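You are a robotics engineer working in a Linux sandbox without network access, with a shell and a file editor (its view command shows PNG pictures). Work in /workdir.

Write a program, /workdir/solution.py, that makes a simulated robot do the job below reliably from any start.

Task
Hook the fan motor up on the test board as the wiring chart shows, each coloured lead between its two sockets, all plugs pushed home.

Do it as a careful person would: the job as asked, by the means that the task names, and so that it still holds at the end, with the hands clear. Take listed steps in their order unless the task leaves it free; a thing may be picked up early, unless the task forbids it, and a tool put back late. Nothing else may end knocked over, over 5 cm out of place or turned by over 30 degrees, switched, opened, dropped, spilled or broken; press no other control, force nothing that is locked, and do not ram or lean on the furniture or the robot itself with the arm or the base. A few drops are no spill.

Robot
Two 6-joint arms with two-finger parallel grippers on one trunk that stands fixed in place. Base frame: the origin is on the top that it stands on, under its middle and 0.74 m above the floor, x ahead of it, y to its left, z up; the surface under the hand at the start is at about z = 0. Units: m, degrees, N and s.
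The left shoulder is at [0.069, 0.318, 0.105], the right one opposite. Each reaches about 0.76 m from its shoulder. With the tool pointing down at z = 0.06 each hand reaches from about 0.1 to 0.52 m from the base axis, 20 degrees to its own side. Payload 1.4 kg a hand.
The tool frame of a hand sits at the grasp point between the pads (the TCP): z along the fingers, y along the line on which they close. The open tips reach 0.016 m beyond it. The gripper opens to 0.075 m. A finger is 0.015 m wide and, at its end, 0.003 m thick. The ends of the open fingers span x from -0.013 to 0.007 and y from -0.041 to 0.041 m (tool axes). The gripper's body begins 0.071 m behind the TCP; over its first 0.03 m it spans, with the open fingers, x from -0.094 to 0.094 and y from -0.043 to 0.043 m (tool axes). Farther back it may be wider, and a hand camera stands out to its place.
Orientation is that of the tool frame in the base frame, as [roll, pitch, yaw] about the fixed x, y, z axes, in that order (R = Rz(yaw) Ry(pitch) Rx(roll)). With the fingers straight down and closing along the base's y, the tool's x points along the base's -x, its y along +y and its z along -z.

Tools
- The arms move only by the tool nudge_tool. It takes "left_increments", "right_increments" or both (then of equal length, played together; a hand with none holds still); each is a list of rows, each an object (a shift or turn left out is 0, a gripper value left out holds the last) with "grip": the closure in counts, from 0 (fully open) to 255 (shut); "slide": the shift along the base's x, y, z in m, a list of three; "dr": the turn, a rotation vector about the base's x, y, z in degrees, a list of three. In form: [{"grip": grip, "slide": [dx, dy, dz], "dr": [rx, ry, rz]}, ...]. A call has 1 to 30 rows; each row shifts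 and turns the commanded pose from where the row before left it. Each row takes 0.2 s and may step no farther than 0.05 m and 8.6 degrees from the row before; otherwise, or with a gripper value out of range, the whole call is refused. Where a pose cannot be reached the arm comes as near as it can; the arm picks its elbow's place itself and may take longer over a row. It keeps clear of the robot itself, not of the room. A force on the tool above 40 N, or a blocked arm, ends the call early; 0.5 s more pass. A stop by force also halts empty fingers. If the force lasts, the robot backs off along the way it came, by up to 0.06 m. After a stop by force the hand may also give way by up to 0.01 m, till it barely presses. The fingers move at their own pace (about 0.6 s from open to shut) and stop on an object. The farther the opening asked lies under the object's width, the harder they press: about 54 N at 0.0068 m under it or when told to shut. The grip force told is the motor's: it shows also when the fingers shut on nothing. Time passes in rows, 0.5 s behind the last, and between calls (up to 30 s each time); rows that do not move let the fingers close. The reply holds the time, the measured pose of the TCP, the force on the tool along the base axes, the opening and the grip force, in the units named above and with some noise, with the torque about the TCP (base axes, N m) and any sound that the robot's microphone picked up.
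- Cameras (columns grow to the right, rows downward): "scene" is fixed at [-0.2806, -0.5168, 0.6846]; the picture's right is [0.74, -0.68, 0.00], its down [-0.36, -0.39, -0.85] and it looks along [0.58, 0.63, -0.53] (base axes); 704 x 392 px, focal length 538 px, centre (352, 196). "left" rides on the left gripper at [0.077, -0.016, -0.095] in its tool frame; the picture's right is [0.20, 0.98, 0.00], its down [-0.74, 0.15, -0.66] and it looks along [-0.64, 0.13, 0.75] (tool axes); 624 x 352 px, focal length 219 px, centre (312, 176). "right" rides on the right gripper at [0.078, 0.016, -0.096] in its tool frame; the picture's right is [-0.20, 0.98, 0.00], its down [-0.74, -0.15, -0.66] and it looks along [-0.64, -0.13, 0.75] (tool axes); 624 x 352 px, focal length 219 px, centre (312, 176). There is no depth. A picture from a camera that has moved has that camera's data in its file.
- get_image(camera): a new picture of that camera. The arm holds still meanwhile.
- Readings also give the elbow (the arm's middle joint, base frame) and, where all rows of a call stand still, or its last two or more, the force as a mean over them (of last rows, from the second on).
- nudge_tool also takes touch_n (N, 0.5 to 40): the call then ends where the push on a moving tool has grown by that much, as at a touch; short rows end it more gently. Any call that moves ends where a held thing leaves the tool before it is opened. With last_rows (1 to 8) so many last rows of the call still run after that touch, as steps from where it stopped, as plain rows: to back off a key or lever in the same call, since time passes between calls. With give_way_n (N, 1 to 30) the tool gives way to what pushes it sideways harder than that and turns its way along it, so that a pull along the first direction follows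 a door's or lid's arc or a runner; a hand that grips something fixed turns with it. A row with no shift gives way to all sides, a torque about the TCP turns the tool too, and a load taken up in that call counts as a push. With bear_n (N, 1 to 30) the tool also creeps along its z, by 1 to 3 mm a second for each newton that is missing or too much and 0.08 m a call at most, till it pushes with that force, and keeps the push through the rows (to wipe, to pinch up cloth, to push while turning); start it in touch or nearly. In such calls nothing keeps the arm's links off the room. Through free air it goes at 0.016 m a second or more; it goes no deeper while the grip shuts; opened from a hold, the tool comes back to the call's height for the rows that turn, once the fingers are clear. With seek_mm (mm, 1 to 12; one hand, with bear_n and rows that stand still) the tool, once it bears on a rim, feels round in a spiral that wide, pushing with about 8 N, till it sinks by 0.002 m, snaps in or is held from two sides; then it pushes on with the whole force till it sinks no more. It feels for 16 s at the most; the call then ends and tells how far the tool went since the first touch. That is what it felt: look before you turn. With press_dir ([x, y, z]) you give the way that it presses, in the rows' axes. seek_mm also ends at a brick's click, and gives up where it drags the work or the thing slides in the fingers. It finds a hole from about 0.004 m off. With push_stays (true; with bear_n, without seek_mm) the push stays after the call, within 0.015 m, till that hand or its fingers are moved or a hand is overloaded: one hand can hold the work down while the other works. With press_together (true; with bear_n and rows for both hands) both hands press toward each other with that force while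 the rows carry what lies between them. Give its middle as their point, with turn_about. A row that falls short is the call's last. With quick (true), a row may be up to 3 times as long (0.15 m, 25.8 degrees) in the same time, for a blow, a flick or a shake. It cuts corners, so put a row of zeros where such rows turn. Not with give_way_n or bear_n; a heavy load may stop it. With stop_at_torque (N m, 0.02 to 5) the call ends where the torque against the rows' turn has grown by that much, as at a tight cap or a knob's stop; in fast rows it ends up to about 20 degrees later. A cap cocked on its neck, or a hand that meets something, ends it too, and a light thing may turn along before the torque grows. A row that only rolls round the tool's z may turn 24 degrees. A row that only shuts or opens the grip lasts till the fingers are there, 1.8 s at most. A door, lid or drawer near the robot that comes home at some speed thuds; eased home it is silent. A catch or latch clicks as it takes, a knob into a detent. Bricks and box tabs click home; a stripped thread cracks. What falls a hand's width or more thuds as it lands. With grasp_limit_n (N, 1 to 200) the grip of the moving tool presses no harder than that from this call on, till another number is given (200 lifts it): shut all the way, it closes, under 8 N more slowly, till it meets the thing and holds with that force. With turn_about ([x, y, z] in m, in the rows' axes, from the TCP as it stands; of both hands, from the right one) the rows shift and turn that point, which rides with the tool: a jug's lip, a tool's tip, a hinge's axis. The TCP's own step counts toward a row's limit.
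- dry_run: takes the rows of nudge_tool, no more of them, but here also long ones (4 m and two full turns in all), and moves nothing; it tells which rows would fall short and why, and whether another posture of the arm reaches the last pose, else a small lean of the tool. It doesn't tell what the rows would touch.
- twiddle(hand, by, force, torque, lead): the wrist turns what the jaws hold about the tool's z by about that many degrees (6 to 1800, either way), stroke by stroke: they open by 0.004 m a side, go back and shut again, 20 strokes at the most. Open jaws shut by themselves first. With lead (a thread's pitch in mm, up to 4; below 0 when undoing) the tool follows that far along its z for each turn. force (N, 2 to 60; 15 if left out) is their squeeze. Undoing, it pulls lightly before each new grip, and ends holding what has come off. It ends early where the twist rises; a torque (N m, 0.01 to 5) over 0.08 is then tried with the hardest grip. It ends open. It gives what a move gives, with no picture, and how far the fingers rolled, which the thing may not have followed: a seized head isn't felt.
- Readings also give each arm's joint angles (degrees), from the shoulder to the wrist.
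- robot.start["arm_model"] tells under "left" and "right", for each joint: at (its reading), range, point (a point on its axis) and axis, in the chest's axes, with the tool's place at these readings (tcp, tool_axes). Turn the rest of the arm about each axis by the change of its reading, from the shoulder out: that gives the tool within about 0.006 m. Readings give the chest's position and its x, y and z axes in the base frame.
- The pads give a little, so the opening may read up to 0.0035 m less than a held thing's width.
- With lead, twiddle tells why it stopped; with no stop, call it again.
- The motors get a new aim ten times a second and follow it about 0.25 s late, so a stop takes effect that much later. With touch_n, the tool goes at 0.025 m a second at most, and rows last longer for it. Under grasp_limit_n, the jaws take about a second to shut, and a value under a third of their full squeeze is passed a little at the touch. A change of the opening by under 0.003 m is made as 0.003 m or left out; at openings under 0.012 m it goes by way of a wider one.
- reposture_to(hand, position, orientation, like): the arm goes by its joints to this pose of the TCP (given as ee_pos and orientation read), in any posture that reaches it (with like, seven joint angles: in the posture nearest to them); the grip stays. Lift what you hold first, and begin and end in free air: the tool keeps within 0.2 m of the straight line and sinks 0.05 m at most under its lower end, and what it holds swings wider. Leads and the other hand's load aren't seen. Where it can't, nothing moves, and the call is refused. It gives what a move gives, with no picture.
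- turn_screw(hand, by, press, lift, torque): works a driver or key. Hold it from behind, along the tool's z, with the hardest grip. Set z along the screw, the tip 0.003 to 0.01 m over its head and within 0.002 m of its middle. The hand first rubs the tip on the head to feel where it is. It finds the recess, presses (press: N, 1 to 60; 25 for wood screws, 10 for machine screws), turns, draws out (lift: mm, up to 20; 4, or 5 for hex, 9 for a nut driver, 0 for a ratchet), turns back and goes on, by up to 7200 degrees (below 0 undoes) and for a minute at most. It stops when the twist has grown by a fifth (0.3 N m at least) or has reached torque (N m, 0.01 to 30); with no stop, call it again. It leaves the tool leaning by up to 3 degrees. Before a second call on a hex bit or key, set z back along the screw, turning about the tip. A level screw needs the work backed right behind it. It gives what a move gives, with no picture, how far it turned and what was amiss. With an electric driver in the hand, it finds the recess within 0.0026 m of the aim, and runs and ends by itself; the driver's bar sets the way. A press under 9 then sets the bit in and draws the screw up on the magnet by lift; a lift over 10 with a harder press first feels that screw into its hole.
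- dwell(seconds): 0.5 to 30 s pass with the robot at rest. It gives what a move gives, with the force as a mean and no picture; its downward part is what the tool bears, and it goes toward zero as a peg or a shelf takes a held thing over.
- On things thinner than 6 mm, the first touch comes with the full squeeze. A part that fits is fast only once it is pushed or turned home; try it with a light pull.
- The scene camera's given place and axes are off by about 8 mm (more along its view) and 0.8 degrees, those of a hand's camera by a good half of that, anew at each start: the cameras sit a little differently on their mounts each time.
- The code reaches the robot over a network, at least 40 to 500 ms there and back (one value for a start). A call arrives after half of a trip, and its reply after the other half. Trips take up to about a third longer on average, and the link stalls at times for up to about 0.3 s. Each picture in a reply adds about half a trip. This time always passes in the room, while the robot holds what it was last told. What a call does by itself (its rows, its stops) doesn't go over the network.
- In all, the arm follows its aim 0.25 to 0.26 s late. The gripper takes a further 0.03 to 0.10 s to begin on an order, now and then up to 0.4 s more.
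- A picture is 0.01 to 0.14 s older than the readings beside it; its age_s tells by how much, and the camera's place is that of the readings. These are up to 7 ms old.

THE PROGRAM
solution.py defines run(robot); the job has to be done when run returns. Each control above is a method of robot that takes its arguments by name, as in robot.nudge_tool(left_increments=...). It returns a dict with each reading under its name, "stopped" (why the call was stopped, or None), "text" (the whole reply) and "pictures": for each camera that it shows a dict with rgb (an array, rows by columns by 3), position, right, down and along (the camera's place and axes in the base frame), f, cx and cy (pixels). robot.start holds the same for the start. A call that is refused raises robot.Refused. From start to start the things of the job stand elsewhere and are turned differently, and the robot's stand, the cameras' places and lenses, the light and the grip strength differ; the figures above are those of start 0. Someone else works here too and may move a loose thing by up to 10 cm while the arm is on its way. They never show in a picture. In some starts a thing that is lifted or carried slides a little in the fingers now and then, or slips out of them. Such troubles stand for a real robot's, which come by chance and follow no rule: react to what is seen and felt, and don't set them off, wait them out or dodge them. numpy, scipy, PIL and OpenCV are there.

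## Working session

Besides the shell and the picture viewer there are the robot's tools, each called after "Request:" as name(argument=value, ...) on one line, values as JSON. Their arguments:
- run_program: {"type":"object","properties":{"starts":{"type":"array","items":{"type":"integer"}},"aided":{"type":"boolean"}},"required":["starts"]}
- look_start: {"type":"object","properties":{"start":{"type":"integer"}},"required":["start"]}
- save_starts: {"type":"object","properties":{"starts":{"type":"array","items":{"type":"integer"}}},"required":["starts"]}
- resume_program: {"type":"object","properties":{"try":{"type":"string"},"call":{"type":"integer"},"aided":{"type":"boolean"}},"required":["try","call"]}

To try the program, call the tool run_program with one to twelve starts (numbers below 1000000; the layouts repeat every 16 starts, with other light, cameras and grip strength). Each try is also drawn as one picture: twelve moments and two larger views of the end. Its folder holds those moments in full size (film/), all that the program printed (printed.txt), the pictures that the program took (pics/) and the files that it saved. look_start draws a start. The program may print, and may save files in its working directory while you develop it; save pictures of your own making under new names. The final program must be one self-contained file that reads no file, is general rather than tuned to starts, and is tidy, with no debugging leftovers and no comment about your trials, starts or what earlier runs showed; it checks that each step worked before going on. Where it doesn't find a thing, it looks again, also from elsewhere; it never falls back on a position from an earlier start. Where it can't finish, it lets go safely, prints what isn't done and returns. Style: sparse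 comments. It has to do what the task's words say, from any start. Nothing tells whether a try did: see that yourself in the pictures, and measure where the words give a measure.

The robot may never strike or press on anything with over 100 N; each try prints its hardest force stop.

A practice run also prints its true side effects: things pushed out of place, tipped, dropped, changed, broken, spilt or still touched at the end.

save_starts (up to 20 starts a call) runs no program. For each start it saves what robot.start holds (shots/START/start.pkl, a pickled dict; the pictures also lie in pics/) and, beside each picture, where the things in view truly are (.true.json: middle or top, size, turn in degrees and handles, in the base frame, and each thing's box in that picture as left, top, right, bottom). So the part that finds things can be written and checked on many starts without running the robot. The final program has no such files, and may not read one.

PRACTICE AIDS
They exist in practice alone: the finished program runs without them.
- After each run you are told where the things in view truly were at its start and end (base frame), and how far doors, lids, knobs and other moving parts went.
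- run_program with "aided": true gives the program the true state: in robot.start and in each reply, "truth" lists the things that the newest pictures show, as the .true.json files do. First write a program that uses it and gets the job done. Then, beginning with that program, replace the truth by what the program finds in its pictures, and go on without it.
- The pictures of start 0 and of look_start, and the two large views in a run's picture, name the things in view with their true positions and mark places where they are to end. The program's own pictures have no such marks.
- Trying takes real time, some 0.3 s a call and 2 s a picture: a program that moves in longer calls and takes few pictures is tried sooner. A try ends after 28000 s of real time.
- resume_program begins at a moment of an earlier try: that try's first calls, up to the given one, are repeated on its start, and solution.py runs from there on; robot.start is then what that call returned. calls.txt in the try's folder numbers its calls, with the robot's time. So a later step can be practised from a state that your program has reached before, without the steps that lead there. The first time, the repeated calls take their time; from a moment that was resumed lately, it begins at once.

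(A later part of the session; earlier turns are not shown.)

```bash
cd /workdir && cat src/job.py
```

```text
DETOUR = 4.0  # the cost of laying a plug down and taking it anew
HOPELESS = 9.0
TURN_RISK = (-69, -63, -45, 0, 57, 63, 75, 81, 87), (9, 2.8, 1.7, 0, 0, 0.7, 1.5, 3, 9)  # by the plug's angle in the hand


class Job:
    def __init__(self, robot):
        self.cell, self.hints, self.detour = Cell(robot), {colour: [] for colour in WIRING}, DETOUR
        self.finder, self.sense = None, 1

    def prepare(self):
        cell = self.cell
        cell.locate_board()
        for arm in cell.arms:
            persist(cell.calibrate, arm)
        self.finder, self.sense = Finder(cell), 1 if cell.board[1] > -0.03 else -1

    def order(self):
        """The leads from one end of the board to the other, toward the arm that is nearer."""
        return sorted(WIRING, key=lambda colour: self.sense * SOCKETS[WIRING[colour][0]][1])

    def vacant(self, colour):
        names = [name for name in WIRING[colour] if name not in self.cell.seated]
        return sorted(names, key=lambda name: (SOCKETS[name][0], self.sense * SOCKETS[name][1]))

    def anchor(self, colour):
        """Where the lead leaves its seated plug, if it has one."""
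        return next((self.cell.socket(name) + 0.04 * UP for name in WIRING[colour] if name in self.cell.seated), None)

    def crowding(self, spots):
        """A cost for laying a plug near the loose leads."""
        others = [other for kind in self.finder.known for other in self.finder.trusted(kind)]
        return sum(np.exp(-(norm(spots[:, None] - other.at(np.c_[[0.01, 0.04, 0.08, 0.12, 0.16]])).min(1) / 0.045) ** 2)
                   for other in others)

    def onward(self, arm, outlet, names):
        """The best socket for a plug in this hand, and what it costs to bring the plug home there."""
        cell, options = self.cell, []
        for k, name in enumerate(names):
            cost = np.array([heading_costs(cell, arm, in_hand(LEAN + outlet * rest), name) for rest in (0.08, 0.25)])
            if len(names) == 1:
                cost += 0.3 * (pinch_costs(cell, name, outlet, cell.socket(MATES[name])) + slack_costs(cell, name, outlet))
            options.append((cost.min(1).mean() + 1.5 * k, name))
        return min(options)

    def rest(self, arm, names, start):
        """For both ways round in this hand, the cost of turning a plug upright and bringing it home, and its socket."""
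        cost, name = zip(*(self.onward(arm, outlet, names) for outlet in (-1, 1)))
        anchor = self.cell.socket(MATES[names[0]]) if len(names) == 1 else None
        return [c + best_wall(self.cell, arm, in_hand(a), start, anchor)[0] for c, a in zip(cost, (-0.9, 1.1))], name

    def plan(self, plug, names, arms):
        """The best way to take a plug: cost, arm, joints, angle, opening, and its socket (None: move it only)."""
        cell, options = self.cell, []
        others = [other for kind in self.finder.known for other in self.finder.trusted(kind)
                  if not other.near(plug) and other.near(plug, 0.06)]
        for arm in arms:
            cost, q, angle, opening = grips(cell, arm, plug, others)
            if not np.isfinite(cost).any():
                continue
            rest, name = self.rest(arm, names, plug.tip)
            onward = np.where(angle < 0, *rest) + np.interp(np.degrees(angle), *TURN_RISK)
            cost = cost + np.minimum(onward, self.detour + 0.3 * abs(abs(angle) - 1.1))
            k = cell.shaken(cost + 0.1 * np.nan_to_num(abs(q - arm.q).max(1))).argmin()
            options.append((cost[k], arm, q[k], angle[k], opening[k], name[int(angle[k] > 0)] if onward[k] < self.detour else None))
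        return min(options, key=lambda option: option[0], default=(np.inf,))

    def fetch(self, colour):
        """Finds a loose plug of this colour and takes it; returns the arm and the socket to go to."""
        cell, finder, names = self.cell, self.finder, self.vacant(colour)
        plugs = (finder.trusted(colour) or finder.search(colour, self.hints[colour], self.anchor(colour)))[:len(names)]
        finder.known[colour] = []
        if not plugs:
            raise Stranded(f"no loose {colour} plug in sight")
        self.hints[colour] = [plug.at(HOLD) for plug in plugs]
        plug, way = min(((plug, self.plan(plug, names, cell.arms)) for plug in plugs), key=lambda option: option[1][0])
        for k in range(4):
            if way[0] == np.inf or len(names) == 1 and way[0] > self.detour + 3:
                finder.duds.append(plug)
                raise Stranded(f"no way to take the {colour} plug")
            arm, aim = way[1:3]
            hover = inspection(cell, arm, aim)
            cell.travel(arm, hover, OPEN, None if k == 0 or abs(hover - arm.q).max() > 0.6 else 0, [hover])
            if k == 3:
                break
            finder.look(arm)
            fresh, finder.known[colour] = finder.trusted(colour, min(0.42, finder.trust(plug) - 0.1)), []
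            if not fresh:
                raise Setback(f"the {colour} plug is not where it was")
            plug = min(fresh, key=lambda new: norm(new.at(HOLD) - plug.at(HOLD)))
            plugs = [plug, *(other for other in fresh + plugs if not other.near(plug, 0.02))][:len(names)]
            self.hints[colour], finder.known[colour] = [other.at(HOLD) for other in plugs], plugs
            way = self.plan(plug, names, [arm] if k else cell.arms)
            finder.known[colour] = []
            if way[0] < self.detour + 3 and way[1] is arm and abs(way[2] - aim).max() < 0.35:
                break
        try:
            take(cell, *way[1:5])
        except Setback:
            finder.duds.append(plug)
            raise
        arm.tether = self.anchor(colour)
        self.hints[colour] = self.hints[colour][1:]
        return arm, way[5] if arm.opening > 0.0112 else None

    def prospects(self, names, scatter, twist):
        """Spots on the table and ways to point, with the cost of bringing a plug from about there to a socket."""
        cell, turn = self.cell, np.radians(np.arange(0, 360, 20))
        spot, axis = np.broadcast_arrays(cell.place(plane_grid(-0.3, 0.26, -0.5, 0.51, RADIUS, 0.025))[:, :, None], level(turn))
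        anchor = cell.socket(MATES[names[0]]) if len(names) == 1 else None
        free = (np.minimum(cell.off_plate(spot - 0.025 * axis), cell.off_plate(spot + HOLD * axis)) > 0.015) & (spot[..., 0] > 0.02)
        if anchor is not None:
            free &= norm(spot - anchor) < 0.35
        least = np.full(free.sum(), HOPELESS)
        for arm in cell.arms:
            held, tether, arm.held, arm.tether = arm.held, arm.tether, None, None
            rest = self.rest(arm, names, cell.socket(names[0]))[0]
            for degrees in (57, 69, 81, -51, -75):
                onward = min(rest[degrees > 0] + np.interp(degrees, *TURN_RISK), DETOUR + 1.5)
                k = np.flatnonzero(least > onward + 0.2)
                R = tool_axes(bearing(-degrees * axis[free][k]), math.radians(degrees - math.copysign(90, degrees)))
                p = spot[free][k] - R @ GRIP
                cost = strain(cell, arm, arm.joints(p, R), 0.035) + scrape(cell, p + 0.002 * UP, R, 0.035)
                cost[arm.chain.slack(arm.joints(p + HOVER * UP, R)) < 0.04] = np.inf
                least[k] = np.minimum(least[k], cost + onward)
            arm.held, arm.tether = held, tether
        cost = np.full(free.shape, HOPELESS)
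        cost[free] = least
        cost = gaussian_filter(cost, (scatter / 0.025, scatter / 0.025, twist / turn[1]), mode=("nearest", "nearest", "wrap"))
        return spot[free], axis[free], cost[free] + 1.5 * self.crowding(spot[free])

    def put_down(self, colour, arm):
        """Lays the held plug on a free part of the table from where it can be taken to its socket."""
        cell, held, angle = self.cell, arm.held, angle_of(arm.held)
        side = arm.outlet if abs(angle) < 0.6 else math.copysign(1, angle)
        lean = np.clip(angle - side * math.pi / 2, -0.55, 0.65)
        rise = max(HOLD * math.cos(angle - lean), 0.003)
        spot, axis, cost = self.prospects(self.vacant(colour), 0.012 + rise, 0.4)
        R = tool_axes(bearing(-side * axis), lean)
        p = spot + rise * UP - R @ held.at(HOLD)
        q = arm.joints(p, R)
        trail = unit((spot - (arm.pose()[0] if arm.tether is None else arm.tether)) * [1, 1, 0])
        cost += strain(cell, arm, q, RELEASE) + scrape(cell, p, R, RELEASE) + norm(spot - arm.pose()[0])
        cost = cell.shaken(cost + 0.5 * (1 - (trail * axis).sum(1)) ** 2)
        if cost.min() < np.inf:
            carry(cell, arm, q[cost.argmin()])
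        self.hints[colour].append(arm.where(held.at(HOLD)))
        let_go(cell, arm)

    def lay_out(self, colour, arm, name):
        """Lifts the whole lead, and lays its loose end on open table within reach of the socket."""
        cell, socket, held = self.cell, self.cell.socket(name), arm.held
        spot, axis, cost = self.prospects([MATES[name]], 0.03, 0.5)
        bend = spot - 0.07 * axis
        span = norm((bend[:, None] - socket - OUTLET * arm.outlet * level(HEADINGS))[..., :2])
        costs = heading_costs(cell, arm, held, name) + pinch_costs(cell, name, arm.outlet, bend)
        costs += (np.maximum(span - 0.125, 0) / 0.035) ** 2
        cost = cell.shaken(cost + costs.min(1) + 0.5 * (1 - (unit(spot - socket) * axis).sum(1)) ** 2)
        cost[abs(norm(spot + 0.03 * axis - arm.chain.base) - 0.37) > 0.15] = np.inf
        R = tool_axes(HEADINGS[costs.argmin(1)], angle_of(held))
        final = arm.joints(socket + 0.028 * UP - R @ held.tip, R)
        start, best = np.mean([arm.pose()[0], *self.hints[colour][:1]], 0), (np.inf,)
        for _ in range(20):
            k = cost.argmin()
            if cost[k] + 0.5 >= best[0]:
                break
            effort, legs = hoist_legs(cell, arm, start, spot[k], axis[k], final[k])
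            best = min(best, (cost[k] + 0.5 * effort, spot[k], axis[k], legs), key=lambda option: option[0])
            cost[norm(spot - spot[k]) + 0.03 * norm(axis - axis[k]) < 0.04] = np.inf
        if best[0] < np.inf:
            self.hints[colour], self.laid = [best[1]], best[:3]
            hoist(cell, arm, best[3])

    def bring_along(self, colour, arm, wall):
        """A loose lead that would be dragged across the wiring on the way to a wall is lifted over it."""
        cell, ends = self.cell, [arm.pose()[0], *self.hints[colour][:1]]
        if arm.tether is None and cell.seated and cell.local(ends[-1])[1] * wall[1] < -0.01:
            side = math.copysign(1, wall[1])
            spot, axis = cell.place([0.03, 0.3 * side, RADIUS]), level(cell.board[2] + side * math.pi / 2)
            effort, legs = hoist_legs(cell, arm, np.mean(ends, 0), spot, axis, pivot_path(cell, arm, arm.held, wall)[0])
            if effort < np.inf:
                self.hints[colour] = [spot]
                hoist(cell, arm, legs)

    def mate(self, colour, name):
        """Where the lead of the plug for this socket runs to."""
        if MATES[name] in self.cell.seated:
            return self.cell.socket(MATES[name])
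        return self.hints[colour][0] if self.hints[colour] else np.zeros(3)

    def plug_in(self, colour, arm, name):
        """Takes a held, upright plug to its socket and pushes it home."""
        arm.tether = self.anchor(colour)
        if arm.tether is None:
            self.lay_out(colour, arm, name)
        if not Socket(self.cell, arm, name, arm.held, self.mate(colour, name)).insert():
            raise Setback(f"the {colour} plug did not get into socket {name}")
        self.cell.mark(name, True)
        let_go(self.cell, arm)

    def connect(self, colour):
        """Brings one loose plug of this lead into a socket."""
        cell = self.cell
        arm, name = self.fetch(colour)
        if name is not None:
            cost, wall = best_wall(cell, arm, arm.held, arm.pose()[0], arm.tether)
            if cost < np.inf:
                self.bring_along(colour, arm, wall)
                pivot(cell, arm, wall)
                return self.plug_in(colour, arm, name)
        self.detour += 1.5
        self.put_down(colour, arm)

    def take_seated(self, colour, name):
        """Takes hold of the plug that stands in a socket."""
        cell = self.cell
        cell.mark(name, False)
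        try:
            arm = min(cell.arms, key=lambda arm: cell.shaken(heading_costs(cell, arm, in_hand(LEAN), name).min()))
            socket = Socket(cell, arm, name, in_hand(LEAN), self.mate(colour, name))
            socket.grasp()
        except Setback:
            cell.mark(name, True)
            raise
        return socket

    def reseat(self, colour, name):
        """Pulls a plug and puts it in again; a loose mate that was hard to find or take is brought into the open."""
        socket = self.take_seated(colour, name)
        socket.pull()
        self.hints[colour] = []
        self.plug_in(colour, socket.arm, self.onward(socket.arm, 1, self.vacant(colour))[1])

    def recover(self, colour):
        for arm in self.cell.arms:
            if arm.snags > (arm.held is not None):
                self.cell.untangle(arm)
            elif arm.held is not None and is_plug(arm.opening):
                self.put_down(colour, arm)
            elif arm.held is not None:
                self.hints[colour].append(arm.where(arm.held.at(HOLD)))
                let_go(self.cell, arm)

    def wire(self, colour, tries=10):
        """Works at one lead until both its plugs are home, or the tries run out."""
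        self.cell.doubt, self.detour, misses = 0.0, DETOUR, 0
        self.finder.known.setdefault(colour, [])
        for _ in range(tries):
            if not self.vacant(colour):
                break
            try:
                self.recover(colour)
                if misses >= 3 and len(self.vacant(colour)) == 1:
                    misses = 0
                    self.reseat(colour, MATES[self.vacant(colour)[0]])
                self.connect(colour)
            except Setback as setback:
                print(setback)
                misses += 3 if isinstance(setback, Stranded) else 1
                self.cell.doubt = min(self.cell.doubt + 0.15, 0.6)
        with attempt():
            persist(self.recover, colour)
        if not self.vacant(colour):
            del self.finder.known[colour]

    def review(self):
        """Looks at the sockets from several sides, and strikes off those that show as empty."""
        cell, options = self.cell, []
        sockets = cell.place(SOCKET_XYZ)
        for arm in cell.arms:
            q, seen, rays = cell.outlooks(arm, [-0.12, -0.28, 0.08], [0.2, 0.28, 0.17], sockets, 1.15, 0.02, 1.0)
            options += [(arm, *option) for option in zip(q, seen * (0.2 * norm(rays[..., :2]) / norm(rays) ** 2) ** 2, bearing(rays))]
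        arms, q, worth, sides = zip(*options)
        q, worth, sides, need = np.array(q), np.minimum(worth, 1), np.array(sides), np.ones(len(sockets))
        for _ in range(8):
            k = (worth @ need * [math.exp(-0.1 * abs(posture - arm.q).max()) for arm, posture in zip(arms, q)]).argmax()
            need = need * (1 - 0.75 * worth[k])
            worth = worth * (1 - 0.9 * worth[k] * np.exp(-(wrap(sides - sides[k]) / 0.4) ** 2))
            cell.travel(arms[k], q[k], OPEN, then=[q[k]])
            arms[k].look()
```

```bash
cd /workdir && cat src/moves.py
```

```text
GRIP = np.array([-0.002, 0.0, 0.0107])  # where a plug's axis is to pass between the pads
LEAN = 0.27  # of the hand, with the plug upright in it
HOME = 0.0177
VAR = {'pivot': 1}
HOVER = 0.05
RELEASE = 0.026
OUTLET = 0.048  # a held plug's lead hangs down this far from the fingertips
HANG = 0.47  # from this height a whole lead hangs clear of the wiring
HEADINGS = np.radians(np.arange(-180, 180, 7.5))
# Sides of the blocks against which a plug can be turned upright: x, y and the way they face.
WALLS = np.array([[x, s * y, s * facing] for s in (-1, 1) for x, y, facing in (
    (0.032, 0.156, 0), (0.032, 0.138, 0), (-0.04, 0.136, math.pi), (-0.04, 0.036, math.pi),
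    (-0.022, 0.174, math.pi / 2), (0.014, 0.174, math.pi / 2))])


def in_hand(angle, point=GRIP, length=HOLD):
    axis = vector(np.sin(angle), 0, np.cos(angle))
    return Plug(point + length * axis, axis)


def angle_of(held):
    return math.atan2(held.axis[0], held.axis[2])


def is_plug(opening):
    return 0.0105 < opening < 0.0138


def strain(cell, arm, q, opening, skip=3):
    """Cost of working in these postures: near joint limits, at full stretch, or close to things."""
    slack = arm.chain.slack(q)
    cost, ok = np.full(slack.shape, np.inf), slack > 0.04
    if ok.any():
        gap = cell.clearance(arm, q[ok], opening, skip, 0.0, parked=True)
        cost[ok] = np.where(gap > 0.0, np.exp(-slack[ok] / 0.1) + 2 * np.exp(-q[ok][:, 2] / 0.25) + np.exp(-gap / 0.003), np.inf)
    return cost + sum(3.0 * (abs(q - posture).max(-1) < 0.25) for posture in arm.barred)


def scrape(cell, p, R, opening):
    """Cost of low poses in which the hand may rest on an edge of the board, or get under a lead that is plugged in."""
    edges = hand_edges(opening)
    points = p[:, None] + edges @ R.swapaxes(1, 2)
    gap = (cell.apart(points, BOXES[:6]) - np.minimum(0.06 * norm(edges - GRIP), 0.005)).min(1)
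    hooks = p[:, None] + np.array([[-0.094, 0, -0.09], [0.082, 0, -0.1]]) @ R.swapaxes(1, 2)
    return (np.where(gap > 0, np.exp(-abs(gap) / 0.003), np.inf)
            + sum(0.3 * np.exp(-(norm(hooks - cell.socket(name) - 0.02 * UP).min(1) / 0.07) ** 2) for name in cell.seated))


def grips(cell, arm, plug, others):
    """Ways to take a plug: cost, joint vectors, the plug's angle in the hand, and the opening."""
    angle, roll = (np.radians(a).reshape(-1, 1) for a in np.meshgrid(np.arange(-99, 100, 6), np.arange(0, 360, 10)))
    across = unit(np.cross(plug.axis, [1e-3, 0, 1]))
    y = np.cos(roll) * across + np.sin(roll) * np.cross(plug.axis, across)
    normal = np.cross(y, plug.axis)
    R = np.stack([np.sin(angle) * plug.axis + np.cos(angle) * normal, y, np.cos(angle) * plug.axis - np.sin(angle) * normal], -1)
    keep = (R[:, 2, 2] < -0.7) & (abs(y[:, 2]) < 0.36)
    R, angle, tilt = R[keep], angle[keep, 0], abs(y[keep, 2])
    p = plug.at(HOLD) - R @ GRIP
    q, options = arm.joints(p, R), []
    base = 7 * tilt + np.where(cell.fits(arm, arm.joints(p + HOVER * UP, R)), 0, np.inf)
    for opening, extra in ((0.035, 0), (0.027, 0.3), (0.021, 0.8)):
        tips = p[:, None] + hand_spheres(opening)[:2, :3] @ R.swapaxes(1, 2)
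        blocked = np.maximum(0.0045 - cell.room(tips + 0.006 * UP), 0).sum(1)
        for other in others:
            apart = norm(tips[:, :, None] - other.at(np.c_[[0.02, 0.027, 0.034, 0.041, 0.048]])).min((1, 2))
            blocked += 0.3 * np.maximum(0.012 - apart, 0)
        cost = base + extra + blocked / 0.001 + strain(cell, arm, q, opening)
        ok = cost < np.inf
        cost[ok] += scrape(cell, p[ok] + 0.002 * UP, R[ok], opening)
        options.append((cost, q, angle, np.full(len(q), opening)))
    return [np.concatenate(part) for part in zip(*options)]


def pivot_path(cell, arm, held, wall):
    """Joint vectors that carry a held plug's pin against a wall until the plug stands upright."""
    angle, point = angle_of(held), held.at(HOLD)
    side = 1 if angle > LEAN else -1
    most = 0.55 if VAR['pivot'] == 2 else 0.8
    first = np.clip(angle - most, LEAN, 0.66) if side > 0 else np.clip(angle + most, -0.2, LEAN)
    slant, t = abs(angle - first), np.linspace(0, 1, 11)
    gap = np.interp(t, [0, 1], [max(HOLD * math.sin(slant), RADIUS) + 0.014, RADIUS - 0.003 * abs(angle - LEAN)])
    height = np.interp(t, [0.2, 0.65], [min(0.052, 0.0225 + HOLD * math.cos(slant)), 0.0545])
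    if VAR['pivot'] == 0 or side < 0:
        height = np.interp(t, [0.2, 1], [min(0.052, 0.029 + HOLD * math.cos(slant)), 0.0545])
    facing = wall[2] + cell.board[2]
    R = tool_axes(facing + (side < 0) * math.pi, np.interp(t, [0.2, 0.9], [first, LEAN - 0.08 * side]))
    return arm.joints(cell.place([*wall[:2], 0]) + gap[:, None] * level(facing) + height[:, None] * UP - R @ point, R)


def best_wall(cell, arm, held, start, anchor):
    """The cost of the best wall for a plug that comes from `start`, and that wall."""
    q = np.array([pivot_path(cell, arm, held, wall)[[0, 5, -1]] for wall in WALLS])
    spots = cell.place(WALLS * [1, 1, 0])
    busy = sum(0.15 * np.exp(-(norm((spots - cell.socket(name))[:, :2]) / 0.07) ** 2) for name in cell.seated)
    way = norm((spots - (start if anchor is None else anchor))[:, :2])
    slack = 0 if anchor is None else 0.8 * np.exp(-(way / 0.09) ** 2)
    cost = cell.shaken(strain(cell, arm, q, 0.012).max(1) + busy + way + slack)
    return cost.min(), WALLS[cost.argmin()]


def heading_costs(cell, arm, held, name):
    """For each heading, the cost of pushing a held plug into this socket."""
    R = tool_axes(HEADINGS, angle_of(held))
    q = arm.joints(cell.socket(name) + np.array([-HOME, 0.028])[:, None, None] * UP - R @ held.tip, R)
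    cost = strain(cell, arm, q, RELEASE).max(0) + 0.05 * np.nan_to_num(q[0, :, 5] ** 2)
    return np.where(cell.fits(arm, arm.press(q[0], held.tip, -20 * UP)), cost, np.inf)


def pinch_costs(cell, name, outlet, mate):
    """For each heading, the risk that the lead, on its way to `mate`, gets under its own plug."""
    return 2 * np.maximum(0.3 - outlet * level(bearing(mate - cell.socket(name))) @ level(HEADINGS).T, 0)


def slack_costs(cell, name, outlet):
    """For each heading, the risk that the finished lead comes to lie on a free socket."""
    heap = cell.socket(name) + 0.06 * outlet * level(HEADINGS)
    return sum(0.7 * np.exp(-(norm(heap - cell.socket(other)) / 0.06) ** 2)
               for other in sorted(SOCKETS.keys() - cell.seated - {name, MATES[name]}))


def inspection(cell, arm, q):
    """A posture above a grip from which the camera looks down on the plug."""
    p, R = arm.pose(q)
    lean, turn = -math.asin(R[2, 0]), np.radians([0, 10, 20, 30, 40])
    above = arm.joints(p + HOVER * UP, R @ rot(turn[:, None] * [0, 1, 0]))
    return above[np.argmin(strain(cell, arm, above, OPEN).clip(0, 9) + 3 * np.maximum(lean - turn, 0) + turn)]


def take(cell, arm, q, angle, opening):
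    """From above a plug, goes down and shuts the fingers on it."""
    p, R = arm.pose(q)
    heights = np.array([0.04, 0.028, 0.016, 0.008, 0.002, -0.002])
    path = list(arm.joints(p + heights[:, None] * UP, R))
    arm.run(arm.line(p + heights[0] * UP, R) + arm.run_up(path[:3]), opening, grasp_limit_n=200)
    if norm(arm.pose()[0] - arm.pose(path[2])[0]) > 0.004:
        arm.run(arm.run_up(path[:3]))
    arm.run([*path[3:], arm.press(path[-1], GRIP, -1.5 * UP)], free=False)
    shut(arm, opening)
    arm.held, arm.outlet = in_hand(angle), 1 if angle > 0 else -1


def shut(arm, opening):
    arm.run([], 0, hold=4)
    if not is_plug(arm.opening):
        arm.run([], opening, hold=2)
        raise Setback("the fingers did not shut on a plug")


def pivot(cell, arm, wall):
    """Turns the plug upright in a light grip."""
    path, outward = pivot_path(cell, arm, arm.held, wall), level(wall[2] + cell.board[2])
    turned, point = angle_of(arm.held) - LEAN, arm.held.at(HOLD)
    carry(cell, arm, path[0])
    arm.run([], 0, hold=4, grasp_limit_n=3)
    force = np.interp(np.arange(len(path)), [1, 4, 10], [0, 1.0, 2.2])
    path = arm.press(path, point, -force[:, None, None] * outward)
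    arm.run([*path[1:], path[-1]], free=False)
    arm.run([], 0, hold=3, grasp_limit_n=200)
    arm.held = in_hand(LEAN, point - [0.005 * turned, 0, 0])
    flat = arm.pose()
    if not is_plug(arm.opening):
        raise Setback("the plug slipped off the pads")
    R = tool_axes(bearing(-flat[1][:, 0]), LEAN)
    spot = cell.place([*wall[:2], DECK - 0.009]) - R @ arm.held.tip
    path = arm.joints(spot + np.array([0.012, 0.012, 0.008, 0.004, 0, -0.004, -0.006])[:, None] * outward, R)
    arm.run([*path, *2 * [arm.press(path[-1], arm.held.tip, -outward)]], free=False)
    touched = (arm.pose()[0] - arm.pose(arm.want)[0]) @ outward > 0.004
    held = gauge(cell, arm, wall, flat)
    arm.run([arm.q, path[0]], free=False)
    if not touched or abs(angle_of(held) - LEAN) > 0.33:
        raise Setback("the plug did not come upright in the fingers")
    arm.held = held


def gauge(cell, arm, wall, flat):
    """Where the plug sits in the hand, from two poses in which it touched the wall: with its barrel, and with its pin."""
    outward, foot = level(wall[2] + cell.board[2]), cell.place([*wall[:2], 0])
    shift, angle = (a.ravel() for a in np.meshgrid(np.arange(-0.016, 0.016, 0.0002), np.arange(-0.7, 0.7, 0.015)))
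    plugs = in_hand(LEAN + angle[:, None], (arm.held.at(HOLD) + shift[:, None] * [1, 0, 0])[:, None])
    s = np.arange(0.002, 0.034, 0.001)
    cost = (shift / 0.006) ** 2 + (angle / 0.2) ** 2
    for p, R in (flat, arm.pose()):
        points = p + plugs.at(s[:, None]) @ R.T
        gap = (points - foot) @ outward - np.where(s < PIN, 0.002, RADIUS) + np.maximum(points[..., 2] - DECK + 0.001, 0) * 2
        cost += (gap.min(1) / 0.0004) ** 2
    return Plug(plugs.tip[cost.argmin(), 0], plugs.axis[cost.argmin(), 0])


def airway(cell, arm, points, first, last):
    """The cost of the best postures in which a held plug's lead hangs free from these points in turn, and the postures."""
    turns = tool_axes(*cell.rng.uniform([-math.pi, -1.3, -1.3], [math.pi, 1.3, 1.3], (12000, 3)).T)
    turns = turns[(turns[:, 2, 2] < -0.25) & (arm.outlet * turns[:, 2, 0] > -0.45)]
    drape = 2 * (np.maximum(turns[:, 2, 2] + 0.55, 0) ** 2 + np.minimum(arm.outlet * turns[:, 2, 0] + 0.1, 0) ** 2)
    total, paths = np.zeros(1), first[None, None]
    for point in points:
        R = rot(bearing(point - arm.chain.base) * UP) @ turns
        q = arm.joints(point + arm.outlet * OUTLET * R[..., 0] * [1, 1, 0], R)
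        ok = np.flatnonzero((arm.chain.slack(q) > 0.07) & (q[:, 2] > 0.35))
        steps = total[:, None] + 0.3 * norm(paths[:, -1, None] - q[ok]) ** 2 + drape[ok]
        keep = np.argsort(steps.min(0) + 0.3 * norm(q[ok] - last))[:250]
        q, steps = q[ok[keep]], steps[:, keep]
        clear = cell.clearance(arm, q, arm.opening, parked=True) > 0.02
        if not clear.any():
            return np.inf, []
        total, paths = steps.min(0)[clear], np.concatenate([paths[steps.argmin(0)], q[:, None]], 1)[clear]
    total = total + 0.3 * norm(paths[:, -1] - last)
    return total.min(), list(paths[total.argmin(), 1:])


def gently(path):
    """The same way more slowly, and smoothed over one swing of a hanging lead."""
    count = max(len(path), min(2 * len(path), 21))
    t = np.arange(-4, count + 6) / count * (len(path) - 1)
    return np.transpose([np.convolve(np.interp(t, range(len(path)), q), np.ones(6) / 6, "valid") for q in np.transpose(path)])


def hoist_legs(cell, arm, start, spot, axis, then):
    """The cost of lifting a whole lead off `start` and laying its far plug on a spot, and the postures up, across and down."""
    here, ends = arm.pose()[0] * [1, 1, 0], (np.array([start, spot + 0.03 * axis]) - arm.chain.base) * [1, 1, 0]
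    t = np.linspace(0, 1, 2 + int(norm(ends[1] - ends[0]) / 0.07))
    radius = np.interp(t, [0, 1], [np.clip(norm(ends[0]), 0.26, 0.5), norm(ends[1])])
    way = arm.chain.base + radius[:, None] * level(np.interp(t, [0, 1], bearing(ends)))
    points = [here + 0.25 * UP, (here + way[0]) / 2 + 0.36 * UP,
              *(way + np.interp(cell.off_plate(way) * (t > 0), [0.07, 0.13], [HANG, 0.38])[:, None] * UP),
              *(way[-1] - back * axis + height * UP for back, height in ((0, 0.345), (0.05, 0.29), (0.1, 0.23)))]
    cost, q = airway(cell, arm, points, arm.want, then)
    return cost, (q[:3], q[2:-3], q[-4:])


def hoist(cell, arm, legs):
    cell.travel(arm, legs[0][0], height=0.2)
    for leg in legs:
        arm.run(gently([leg[0], *cell.tour(arm, leg, arm.opening, 0.015)]))


def carry(cell, arm, q, height=None, then=()):
    """Takes a held plug to q. A lead whose other end is plugged in goes high over that end, clear of the other plugs."""
    via = []
    if arm.tether is not None and norm(arm.pose(q)[0] - arm.pose()[0]) > 0.05:
        via = airway(cell, arm, [arm.tether + 0.22 * UP], *2 * [(arm.want + q) / 2])[1]
    cell.travel(arm, q, height=height, then=then, via=via)


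class Socket:
    """An arm's work at one socket, with an upright plug whose lead runs to `mate`."""

    def __init__(self, cell, arm, name, held, mate):
        self.cell, self.arm, self.name, self.held, self.mate = cell, arm, name, held, mate
        self.tried = []

    def face(self):
        """Chooses the hand's heading, unlike those that were tried before."""
        cost = heading_costs(self.cell, self.arm, self.held, self.name)
        cost += pinch_costs(self.cell, self.name, self.arm.outlet, self.mate)
        cost += slack_costs(self.cell, self.name, self.arm.outlet) * (MATES[self.name] in self.cell.seated)
        cost += sum(0.6 * np.exp(-(wrap(HEADINGS - heading) / 0.35) ** 2) for heading in self.tried)
        if cost.min() == np.inf:
            raise Setback(f"socket {self.name} is out of reach")
        self.tried.append(HEADINGS[self.cell.shaken(cost).argmin()])
        self.R = tool_axes(self.tried[-1], angle_of(self.held))
        self.place, self.shift = self.cell.socket(self.name), np.zeros(3)

    def joints(self, offset, turn=(0, 0, 0)):
        R = rot(turn) @ self.R
        q = self.arm.joints(self.place + self.shift + offset - R @ self.held.tip, R)
        if self.arm.chain.slack(q).min() < -0.05:
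            raise Setback(f"socket {self.name} is at the edge of the arm's reach")
        return q

    def push(self, offset, force, turn=(0, 0, 0)):
        return self.arm.press(self.joints(offset, turn), self.held.tip, -force * UP)

    def tip(self):
        return self.arm.where(self.held.tip) - self.place

    def sight(self):
        """Corrects the socket's place by the sockets round it that the hand's camera sees."""
        view, sockets = self.arm.look(), self.cell.place(SOCKET_XYZ)
        index, uv = match_sockets(view, sockets, 0.002, 0.008)
        weight = np.exp(-norm(sockets[index] - self.place) / 0.03)
        self.place = self.place + weight @ (view.on_plane(uv, DECK) - sockets[index]) / (weight.sum() + 0.03)

    def land(self, spot):
        stroke = list(self.joints(spot + np.array([0.012, 0.006, 0.001])[:, None] * UP))
        self.arm.run(self.arm.run_up(stroke) + [self.push(spot - 0.002 * UP, 1.5), self.push(spot - 0.003 * UP, 2.5)], free=False)
        if self.tip()[2] > -0.003:
            self.shift -= np.clip(self.tip() - spot, -0.004, 0.004) * [0.7, 0.7, 0]

    def wiggle(self, spot):
        circle = 0.006 * level(np.arange(7) * math.pi / 3)
        self.arm.run([self.push(spot + step - 0.003 * UP, 2) for step in (*circle, 0)], free=False, lead=False)

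    def approach(self):
        """Comes in with the lead trailing, finds the socket in a picture and the plug's length by touching the block."""
        self.face()
        beside, out = 0.009 * self.R[:, 1] * [1, 1, 0], self.arm.outlet * level(self.tried[-1])
        way = [(0, 0.016), (0, 0.035), (0, 0.06)] + [(0, 0.085), (0.035, 0.085), (0.07, 0.085)] * (self.arm.tether is not None)
        points = self.place + beside + np.array(way) @ [out, UP]
        path = self.cell.way_out(self.arm, points - self.R @ self.held.tip, self.R)[::-1]
        if not path:
            raise Setback(f"socket {self.name} is out of reach")
        carry(self.cell, self.arm, path[0], max(self.arm.pose(path[0])[0][2], 0.15), path[1:])
        self.sight()
        for _ in range(2):
            self.land(beside)
            excess = self.tip()[2]
            self.held.tip = self.held.at(-excess)
            if abs(excess) < 0.005:
                break
        if not 0.028 < self.held.tip[2] < 0.054:
            raise Setback("the plug has shifted in the fingers")

    def enter(self):
        """Sets the pin down wherever the hole is most likely, and wiggles it, until it sinks."""
        grid = plane_grid(-0.012, 0.0121, -0.008, 0.0081, 0, 0.0005)
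        odds = (1 + np.square(grid / [0.004, 0.0022, 1]).sum(-1)) ** -2.5
        spots = grid @ rot(bearing(self.R[:, 0]) * UP).T
        for _ in range(12):
            spot = spots.reshape(-1, 3)[blur(odds, 2.5).argmax()]
            self.land(spot)
            if self.tip()[2] > -0.003:
                self.wiggle(spot)
            if self.tip()[2] < -0.003:
                return True
            odds *= 1 - 0.92 * np.exp(-(norm(spots - self.tip() * [1, 1, 0]) / 0.002) ** 4)
        return False

    def shove(self, force, rock):
        """Pushes or pulls along the socket, rocking the plug about its tip so that it cannot jam."""
        aim = max(self.tip()[2] - math.copysign(0.006, force), -HOME) * UP
        turns = [rock * r * level(k * math.pi / 3) for k, r in enumerate([0.5, 0.8, 1, 1, 1, 1, 0.8, 0.6, 0.3]) if rock]
        self.arm.run([self.push(aim, force, turn) for turn in [(0, 0, 0), *turns, (0, 0, 0)]], free=False, lead=False)

    def seat(self, limit):
        """Pushes harder and harder until the plug is heard to snap in, and then once more."""
        for force, rock in ((7, 0), (12, 0), (12, 0.11), (17, 0.12)):
            if force <= limit and not self.arm.snapped:
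                self.shove(force, rock)
        if self.arm.snapped:
            self.shove(12, 0.05)

    def clear(self, width):
        """Pushes leads away from the socket, with the pin sliding round it on the block."""
        turn = self.cell.rng.choice([-1, 1]) * np.arange(14) * math.pi / 5 + self.cell.rng.choice([0, math.pi])
        spots = np.interp(np.arange(14), [0, 2], [0.25, 1])[:, None] * level(turn) * [0.025, width, 0]
        self.land(spots[0])
        self.arm.run([self.push(spot - 0.002 * UP, 1.5) for spot in spots[1:]], free=False)
        self.arm.run([self.joints(spots[-1] + 0.02 * UP), self.joints(0.02 * UP)], free=False)

    def insert(self):
        """Whether the plug went home. A lead under its collar holds it up; then it comes out for another go."""
        for k, limit in enumerate((12, 12, 12, 17, 12, 17)):
            self.approach()
            if k:
                self.clear(0.012 + 0.001 * k)
            if not self.enter():
                return False
            self.held.tip = self.held.tip - self.tip() * [1, 1, 0] @ self.R
            self.arm.snapped = False
            with attempt():
                self.seat(limit)
            if self.arm.snapped:
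                return True
            self.pull()
            if not is_plug(self.arm.opening):
                raise Setback("the plug slipped out of the fingers")
        return False

    def pull(self):
        for force in (2, 6, 10, 14, 19, 24, 28):
            if self.tip()[2] < -0.001:
                self.shove(-force, 0.05 * (force > 9))
        if self.tip()[2] < -0.001:
            self.cell.mark(self.name, True)
            let_go(self.cell, self.arm)
            raise Setback(f"the plug does not come out of socket {self.name}")
        self.arm.run([self.joints(0.025 * UP)])

    def grasp(self):
        """Takes hold of the plug that stands in the socket."""
        def stroke():
            return list(self.joints(np.c_[[-0.05, -0.035, -0.02, -0.01, 0]] * self.R[:, 2] - HOME * UP))

        self.arm.outlet = 1
        self.face()
        self.cell.travel(self.arm, stroke()[0], RELEASE)
        self.sight()
        self.arm.run(self.arm.run_up(stroke()), free=False, grasp_limit_n=200)
        shut(self.arm, RELEASE)
        p, R = self.arm.pose()
        self.held.tip = (self.place - HOME * UP - p) @ R * [1, 0, 1]
        self.arm.held = self.held


def release(arm):
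    """Takes the load off and opens a little."""
    arm.run([arm.q], free=False, lead=False)
    arm.run([], max(RELEASE, arm.opening), hold=2)


def let_go(cell, arm):
    """Opens and draws back along the fingers."""
    p, R = arm.pose()
    release(arm)
    arm.held, arm.tether, arm.snags = None, None, 0
    arm.run(cell.way_out(arm, p - np.array([0.015, 0.03, 0.05])[:, None] * R[:, 2], R))
```

```bash
cd /workdir && cat src/cell.py; cat exp/j3.py
```

```text
# Boxes in the board's frame, heights from the table: plate, the four blocks, motor, and the chart in steps.
BOXES = np.array([[-0.052, -0.197, 0, 0.259, 0.197, 0.012], [-0.04, 0.098, 0, 0.032, 0.174, DECK],
                  [-0.04, -0.074, 0, 0.032, 0.074, DECK], [-0.04, -0.174, 0, 0.032, -0.098, DECK],
                  [0.078, -0.116, 0, 0.15, 0.104, DECK], [0.18, -0.085, 0, 0.26, 0.075, 0.112]]
                 + [[0.268 + 0.025 * k, -0.217, 0, 0.43, 0.217, 0.045 * (k + 1)] for k in range(6)])
CAMERA = slice(17, 19)  # of an arm's spheres
TETHER = 0.3  # how far the fingers may take a plug from its seated mate


def hand_spheres(opening):
    """Centres and radii of the hand in the tool frame; the first two are the fingertips."""
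    w = opening / 2
    return np.array([[x, s * y, z, r] for x, y, z, r in (
        (-0.001, w + 0.002, 0.012, 0.004), (-0.008, w + 0.003, -0.008, 0.011), (-0.03, w + 0.01, -0.04, 0.016),
        (-0.084, w + 0.028, -0.066, 0.008), (-0.084, w, -0.066, 0.008), (-0.003, w + 0.028, -0.064, 0.009),
        (-0.075, 0.04, -0.08, 0.015), (-0.044, 0.0, -0.12, 0.04), (0.082, 0.012, -0.1, 0.022),
        (0.03, 0.0, -0.115, 0.012)) for s in (-1, 1)])


def hand_edges(opening):
    """Points along the fingers' edges and the rim of the palm, which the spheres leave out."""
    t, s = (a.ravel() for a in np.meshgrid(np.linspace(0.15, 1, 11), [-1, -0.5, -0.01, 0.01, 0.5, 1]))
    y, z, rim = np.sign(s) * opening / 2 + s * (0.003 + 0.029 * t), 0.016 - 0.082 * t, np.linspace(-0.05, 0.05, 9)
    return np.r_[vector(-0.007 - 0.087 * t, y, z), vector(0.008, y, z)[abs(s) == 1],
                 vector(-0.094, rim, -0.066), vector(-0.094, rim, -0.09)]


def fingertips(opening):
    return np.array([[0.005, s * (opening / 2 + 0.0012), 0.0145] for s in (-1, 1)])


class Cell:
    """Both arms and the board: calibration, clearances and free travel."""

    def __init__(self, robot):
        self.robot = robot
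        self.arms = [Arm(robot, side) for side in ("left", "right")]
        self.arms[0].twin, self.arms[1].twin = self.arms[::-1]
        self.board = self.board_guess = None
        self.seated, self.boxes, self.ceiling = set(), BOXES, 0.0
        self.rng, self.doubt = np.random.default_rng(0), 0.0

    def shaken(self, cost):
        """After setbacks, choices of nearly equal cost are made by lot, so that a try is not just repeated."""
        return cost + self.doubt * self.rng.random(np.shape(cost))

    def place(self, points, board=None):
        """From the board's frame, whose origin is on the table under the middle of the near socket row."""
        x, y, yaw = self.board if board is None else board
        return np.asarray(points) @ rot([0, 0, yaw]).T + [x, y, 0]

    def local(self, points):
        return (points - [*self.board[:2], 0]) @ rot([0, 0, self.board[2]])

    def off_plate(self, points):
        local = self.local(points)[..., :2]
        return norm(np.maximum(np.maximum(BOXES[0, :2] - local, local - BOXES[0, 3:5]), 0))

    def socket(self, name):
        return self.place(SOCKETS[name])

    def mark(self, name, seated):
        self.seated = self.seated | {name} if seated else self.seated - {name}
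        posts = [[*(SOCKETS[n] - [0.006, 0.006, 0]), *(SOCKETS[n] + [0.006, 0.006, 0.036])] for n in sorted(self.seated)]
        self.boxes, self.ceiling = np.array([*BOXES, *posts]), 0.12 if self.seated else 0.0

    def spheres(self, arm, q, opening):
        p, R, points = arm.frames(q)
        load = [0, 0, 0, 0] if arm.held is None else [*arm.held.tip, 0.004]
        hand = np.r_[[load], hand_spheres(opening), [[*arm.chain.wrist, 0.04]]]
        share = np.zeros((10, 6))
        for row, (joint, t) in zip(share, [(3, 0), (4, 0)] + [(j, t) for j in (2, 1) for t in (0, 0.25, 0.5, 0.75)]):
            row[joint:joint + 2] = 1 - t, t
        centres = np.concatenate([p[..., None, :] + hand[:, :3] @ R.swapaxes(-1, -2), share @ points], -2)
        return centres, np.r_[hand[:, 3], 0.05, 0.04, [0.045] * 8]

    def apart(self, points, boxes):
        local = self.local(points)[..., None, :]
        gap = np.maximum(boxes[:, :3] - local, local - boxes[:, 3:])
        return (norm(np.maximum(gap, 0)) + np.minimum(gap.max(-1), 0)).min(-1)

    def room(self, points, ceiling=0.0):
        """Distance from the table, the walls and the board, whose wiring reaches up to `ceiling`."""
        local, boxes = self.local(points), np.r_[self.boxes, [[-0.03, -0.17, 0, 0.15, 0.17, ceiling]]]
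        return np.min([self.apart(points, boxes), points[..., 2], 0.63 - abs(local[..., 1] + 0.01), 0.45 - local[..., 0]], axis=0)

    def clearance(self, arm, q, opening=OPEN, skip=0, ceiling=None, parked=False):
        """Least gap between the arm and everything else; the first `skip` spheres may touch the work."""
        centres, radii = self.spheres(arm, q, opening)
        theirs, sizes = self.spheres(arm.twin, arm.twin.home if parked else arm.twin.q, OPEN)
        gaps = [self.room(centres[..., skip:-4, :], self.ceiling if ceiling is None else ceiling) - radii[skip:-4],
                norm(centres[..., :2]) - radii - 0.088, 0.72 - centres[..., 2],
                norm(centres[..., -11:-10, :2] - arm.chain.base[:2]) - 0.08,
                (norm(centres[..., None, :] - theirs) - sizes).min(-1) - radii - 0.035]
        own = [(centres[..., k:k + 1, :], 0.063) for k in (-4, -3, -2)] + [(a.chain.base + 0.05 * UP, 0.07) for a in self.arms]
        gaps.append(norm(centres[..., CAMERA, :] - arm.chain.base - 0.06 * UP) - 0.128)
        gaps += [norm(centres[..., :-8, :] - centre) - radii[:-8] - size for centre, size in own]
        if arm.tether is not None:
            gaps.append(TETHER - norm(centres[..., 1:2, :] - arm.tether))
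        return np.concatenate(gaps, -1).min(-1)

    def fits(self, arm, q):
        """Whether the arm can take these postures without meeting the robot itself."""
        return (arm.chain.slack(q) > 0.035) & (self.clearance(arm, np.nan_to_num(q), 0.03, skip=28, parked=True) > -0.006)

    def way_out(self, arm, points, R):
        """Joint vectors through these points, as far as they fit; the hand pitches outward where its wrist has to."""
        axis = np.cross(unit((points[0] - arm.chain.base) * [1, 1, 0]), UP)
        q = arm.joints(points, (rot(np.arange(0, 0.5, 0.03)[:, None] * axis) @ R)[:, None])
        path = q[(arm.chain.slack(q) > 0.04).argmax(0), np.arange(len(points))]
        return list(path[np.cumprod(self.fits(arm, path)) > 0])

    def route(self, arm, q0, q1, opening, margin):
        """Joint vectors from q0 to q1 that keep the margin wherever the two ends allow it."""
        ends = np.array([q0, q1])
        spare = self.clearance(arm, ends, opening) - 0.002

        def reach(a, b):
            path = np.array(sweep(a, b))
            need = np.minimum(margin, (spare + 0.08 * abs(path[:, None] - ends).max(2)).min(1))
            done = path[np.cumprod(self.clearance(arm, path, opening) >= need) > 0]
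            return done, len(done) == len(path)

        def grow(tree, target):
            branch = min(tree, key=lambda nodes: abs(nodes[-1] - target).max())
            done, there = reach(branch[-1], target)
            if len(done):
                tree.append(branch + [done[-1]])
            return there

        trees = [[q0]], [[q1]]
        for k in range(450):
            margin *= 0.99
            mine, theirs = trees[k % 2], trees[1 - k % 2]
            if k:
                spread = self.rng.normal(size=6) * [0.2, 0.25, 0.25, 0.3, 0.3, 0.1] - [0, 0.2, 0.1, 0.2, 0, 0]
                target = (ends[k % 2] if k % 3 else ends.mean(0)) + (0.5 + k / 300) * spread
                grow(mine, np.clip(target, arm.chain.lo + 0.05, arm.chain.hi - 0.05))
            if grow(theirs, mine[-1][-1]):
                break
        else:
            raise Setback(f"no free way for the {arm.side} arm")
        stops = trees[0][-1] + trees[1][-1][-2::-1]
        stops = [q0] + [q for a, b in zip(stops, stops[1:]) for q in sweep(a, b)]
        path, i = [], 0
        while i < len(stops) - 1:
            j = next(j for j in range(len(stops) - 1, i, -1) if j == i + 1 or reach(stops[i], stops[j])[1])
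            path, i = path + sweep(stops[i], stops[j]), j
        return path

    def choose_home(self, arm):
        """A folded posture that leaves the other arm as much of the work as the room allows."""
        q = np.radians(vector(*np.meshgrid(range(-100, 101, 10), (-50, -35, -20), (80, 95, 110), (45, 70), 90, 0))).reshape(-1, 6)
        work = self.place(plane_grid(-0.2, 0.21, -0.35, 0.36, 0.18, 0.1)).reshape(-1, 3)
        centres, radii = self.spheres(arm, q, OPEN)
        apart = (norm(centres[:, :, None] - work) - radii[:, None]).min(1)
        arm.home = q[np.argmin(np.exp(-apart / 0.1).sum(1) - 1e3 * np.minimum(self.clearance(arm, q, parked=True), 0.04))]

    def park(self, arm):
        if abs(arm.home - arm.q).max() > 0.1:
            self.travel(arm, arm.home, margin=0.04)

    def travel(self, arm, q, grip=None, height=None, then=(), via=(), margin=0.02):
        """Goes up, across and down again to q; unless that is its home, the other arm makes room first."""
        def ladder(end):
            p, R = arm.pose(end)
            rise = (max(self.ceiling, 0.06) + 0.05 if height is None else height) - p[2]
            steps = p + np.linspace(0, max(rise, 0), 2 + int(max(rise, 0) / 0.03))[1:, None] * UP
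            return [end, *self.way_out(arm, steps, R)] if rise > 0.005 else [end]

        if q is not arm.home:
            self.park(arm.twin)
        up, down = ladder(arm.want), ladder(q)
        across = self.tour(arm, [up[-1], *via, down[-1]], arm.opening if grip is None else grip, margin)
        if grip is not None and len(up) > 1:
            arm.run(up[1:])
            up = up[-1:]
        arm.run([*up[1:], *across, *down[-2::-1], *then], grip)

    def tour(self, arm, stops, opening, margin):
        return [q for a, b in zip(stops, stops[1:]) for q in self.route(arm, a, b, opening, margin)]

    def untangle(self, arm):
        """Gives slack to a lead that holds the hand back, opens wide and tips the hand every way."""
        near = np.clip(self.local(arm.pose()[0] + 0.08 * unit(arm.force)), [-0.05, -0.15, 0.17], [0.08, 0.15, 0.17])
        p = self.place(near + self.rng.uniform(-0.05, 0.05, (1500, 3)))
        R = tool_axes(bearing(p - arm.chain.base) + self.rng.uniform(-2, 2, 1500), *self.rng.uniform(-1.3, 1.3, (2, 1500)))
        q = arm.joints(p, R)
        arm.held, arm.tether, arm.snags = None, None, 0
        usable = self.fits(arm, q) & (self.clearance(arm, np.nan_to_num(q)) > 0)
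        for down in self.rng.permutation([[1, 0, 0], [-1, 0, 0], [0, 1, 0], [0, -1, 0]])[:4 * usable.any()]:
            posture = q[usable][np.argmin(R[usable, 2] @ down + 0.1 * norm(q[usable] - arm.want))]
            arm.run(self.route(arm, arm.want, posture, OPEN, 0.005), OPEN, hold=3, free=False)

    def sight(self, arm, view, rough=False):
        """Adds the sockets that a picture shows to the calibration."""
        index, uv = match_sockets(view, self.place(SOCKET_XYZ), *((0.012, 0.07) if rough else (0.003, 0.012)))
        if len(index) >= (6 if rough else 2):
            arm.sightings.append((view.q, view.loads, index, uv))
            self.fit()

    def fit(self):
        n = len(ERROR_SIGMA)

        def misses(arm, error, board):
            sockets, out = self.place(SOCKET_XYZ, board), [np.zeros(0)]
            if arm.sightings:
                q, loads, indices, pixels = zip(*arm.sightings)
                cameras = arm.camera(*arm.pose(np.array(q), np.array(loads), error), error)
                out += [(arm.lens.project(sockets[index], *camera) - uv).ravel() / 0.7
                        for index, uv, *camera in zip(indices, pixels, *cameras)]
            if arm.tip_pixels is not None:
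                camera = arm.camera(np.zeros(3), np.eye(3), error)
                out.append((arm.lens.project(fingertips(OPEN), *camera) - arm.tip_pixels).ravel() / 0.4)
            return np.concatenate(out)

        sigma = np.r_[ERROR_SIGMA, ERROR_SIGMA, 0.02, 0.02, 0.02]
        for _ in range(3):
            x = np.r_[self.arms[0].error, self.arms[1].error, self.board - self.board_guess]
            H, g = np.diag(sigma ** -2.0), x / sigma ** 2
            for k, arm in enumerate(self.arms):
                r, own = misses(arm, arm.error, self.board), np.r_[k * n:k * n + n, 2 * n:2 * n + 3]
                J = np.array([misses(arm, arm.error + e[:n], self.board + e[n:]) - r
                              for e in 1e-6 * np.eye(n + 3)]).T / 1e-6
                weight = 1 / np.maximum(1, abs(r) / 1.5) ** 1.5
                H[np.ix_(own, own)] += J.T * weight @ J
                g[own] += J.T @ (weight * r)
                arm.misfit = 0.7 * float(np.median(abs(r))) if len(r) else math.inf
            x -= np.linalg.solve(H, g)
            self.arms[0].error, self.arms[1].error, self.board = x[:n], x[n:2 * n], self.board_guess + x[2 * n:]

    def outlooks(self, arm, low, high, targets, slant, margin, lean=0.6):
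        """Random free postures with the tool in a box of the board's frame, the targets that each one sees, and the rays."""
        count = 5000
        p = self.place(self.rng.uniform(low, high, (count, 3)))
        R = tool_axes(bearing(p - arm.chain.base) + self.rng.uniform(-1.9, 1.9, count),
                      self.rng.uniform(-0.75, lean, count), self.rng.uniform(-0.5, 0.5, count))
        q = arm.joints(p, R)
        keep = np.flatnonzero((arm.chain.slack(q) > 0.08) & (q[:, 2] > 0.65))[:1200]
        keep = keep[self.clearance(arm, q[keep], parked=True) > margin]
        position, axes = arm.camera(p[keep], R[keep])
        u, v = np.moveaxis(arm.lens.project(targets, position[:, None], axes) - arm.lens.centre, -1, 0)
        rays = targets - position[:, None]
        seen = (abs(u) < 280) & (abs(v) < 155) & ((v < -40) | (abs(u) > 100 + np.minimum(v + 40, 80)))
        return q[keep], seen & (norm(rays) < -rays[..., 2] / math.cos(slant)), rays

    def locate_board(self):
        pictures = self.robot.start["pictures"]
        for _ in range(4):
            for name in ("scene", "left", "right"):
                votes, board = find_board(View(pictures[name]))
                if votes > 7:
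                    self.board = self.board_guess = board
                    for arm in self.arms:
                        self.choose_home(arm)
                    return
            for arm in self.arms:
                arm.run(sweep(arm.want, arm.want - [0, 0.15, 0, 0, 0, 0]))
            pictures = {name: self.robot.get_image(camera=name)["pictures"][name] for name in pictures}
        raise Setback("the test board is not in sight")

    def calibrate(self, arm):
        """Looks at the sockets from postures that differ as much as they can."""
        arm.error, arm.sightings, arm.tip_pixels, arm.misfit = np.zeros(len(ERROR_SIGMA)), [], None, math.inf
        q, seen, _ = self.outlooks(arm, [-0.1, -0.27, 0.08], [0.1, 0.27, 0.18], self.place(SOCKET_XYZ), 1.1, 0.055)
        good = (seen.sum(1) >= 7) & seen[:, 8:].any(1)
        if good.sum() < 8:
            raise Setback(f"the {arm.side} hand has no good view of the board")
        q, worth = q[good], 0.02 * seen[good].sum(1)
        chosen, views = [worth.argmax()], []
        while len(chosen) < 8:
            chosen.append((worth + norm((q[:, None] - q[chosen]) * [1.5, 1, 1, 1, 1, 0.7]).min(1)).argmax())
        while chosen:
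            k = min(chosen, key=lambda k: abs(q[k] - arm.q).max()) if views else chosen[0]
            chosen.remove(k)
            self.travel(arm, q[k], OPEN, height=0, then=[q[k]], margin=0.05)
            views.append(arm.look())
            self.sight(arm, views[-1], rough=len(arm.sightings) < 4)
        self.find_fingertips(arm, views)
        self.fit()
        if len(arm.sightings) < 5 or arm.misfit > 0.6:
            raise Setback(f"the {arm.side} camera's pictures do not agree")

    def find_fingertips(self, arm, views):
        """The fingers are what stays dark in every picture."""
        grey = cv2.resize(np.max([v.log.mean(2) for v in views], 0), None, fx=4, fy=4, interpolation=cv2.INTER_LINEAR)
        grey, tips = np.exp(grey), []
        for u, v in 4 * arm.lens.project(fingertips(OPEN), *arm.camera(np.zeros(3), np.eye(3))):
            u0, v0 = int(u) - 120, int(v) - 120
            patch = grey[v0:v0 + 260, u0:u0 + 240]
            labels = cv2.connectedComponents((patch < np.mean(np.percentile(patch, [5, 70]))).astype(np.uint8))[1]
            rows, cols = np.nonzero(labels == np.bincount(labels[-1], weights=labels[-1] > 0).argmax())
            tips.append([(u0 + cols[rows < rows.min() + 6].mean() + 0.5) / 4, (v0 + rows.min()) / 4])
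        if 110 < np.linalg.norm(np.subtract(*tips)) < 150:
            arm.tip_pixels = np.array(tips)
_release=release
def release(arm):
    _release(arm)
    s=CTX.get('ins')
    if s and s.arm is arm and arm.held is not None and s.tip()[2]<-.008 and norm(s.tip()[:2])<.02:
        arm.look(); event('opened',socket=s.name,place=s.place,snap=arm.snapped)
_pull=Socket.pull
def pull(s):
    if 'insert' in who(1) and s.tip()[2]<-.011:
        release(s.arm); s.arm.run([],0,hold=4)
    _pull(s)
Socket.pull=pull
_conn=Job.connect
def conn(job,c): VAR['pivot']=int(job.cell.rng.integers(3)); return _conn(job,c)
Job.connect=conn
def run(robot):
    def body(job):
        cell=job.cell; job.prepare()
        for k in range(2):
            for colour in job.order():
                if cell.robot.last['time_s']<2600: job.wire(colour,10)
        event('review')
        with attempt(): job.review()
        event('reviewed'); checkpoint(job,f'c{callno()}')
        names=[n for c in ('blue','brown','white','yellow','red') for n in WIRING[c] if n in cell.seated]
        for name in cell.rng.permutation(names)[:3].tolist()+[cell.rng.choice(['A','B','RUN','AUX']).item()]:
            if name not in cell.seated or cell.robot.last['time_s']>2600: continue
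            c=next(c for c in WIRING if name in WIRING[c]); CTX.update(colour=c,name=name); event('lift')
            with attempt():
                s=job.take_seated(c,name); s.shove(-6,0); s.shove(-9.5,.05)
                if s.tip()[2]>-.008: s.shove(5,.04)
                cell.mark(name,True); let_go(cell,s.arm)
            with attempt():
                for arm in cell.arms:
                    if arm.held is not None: cell.mark(name,True); let_go(cell,arm)
        event('review')
        with attempt(): job.review()
        for arm in job.cell.arms: job.cell.park(arm)
    session(robot,body)
```

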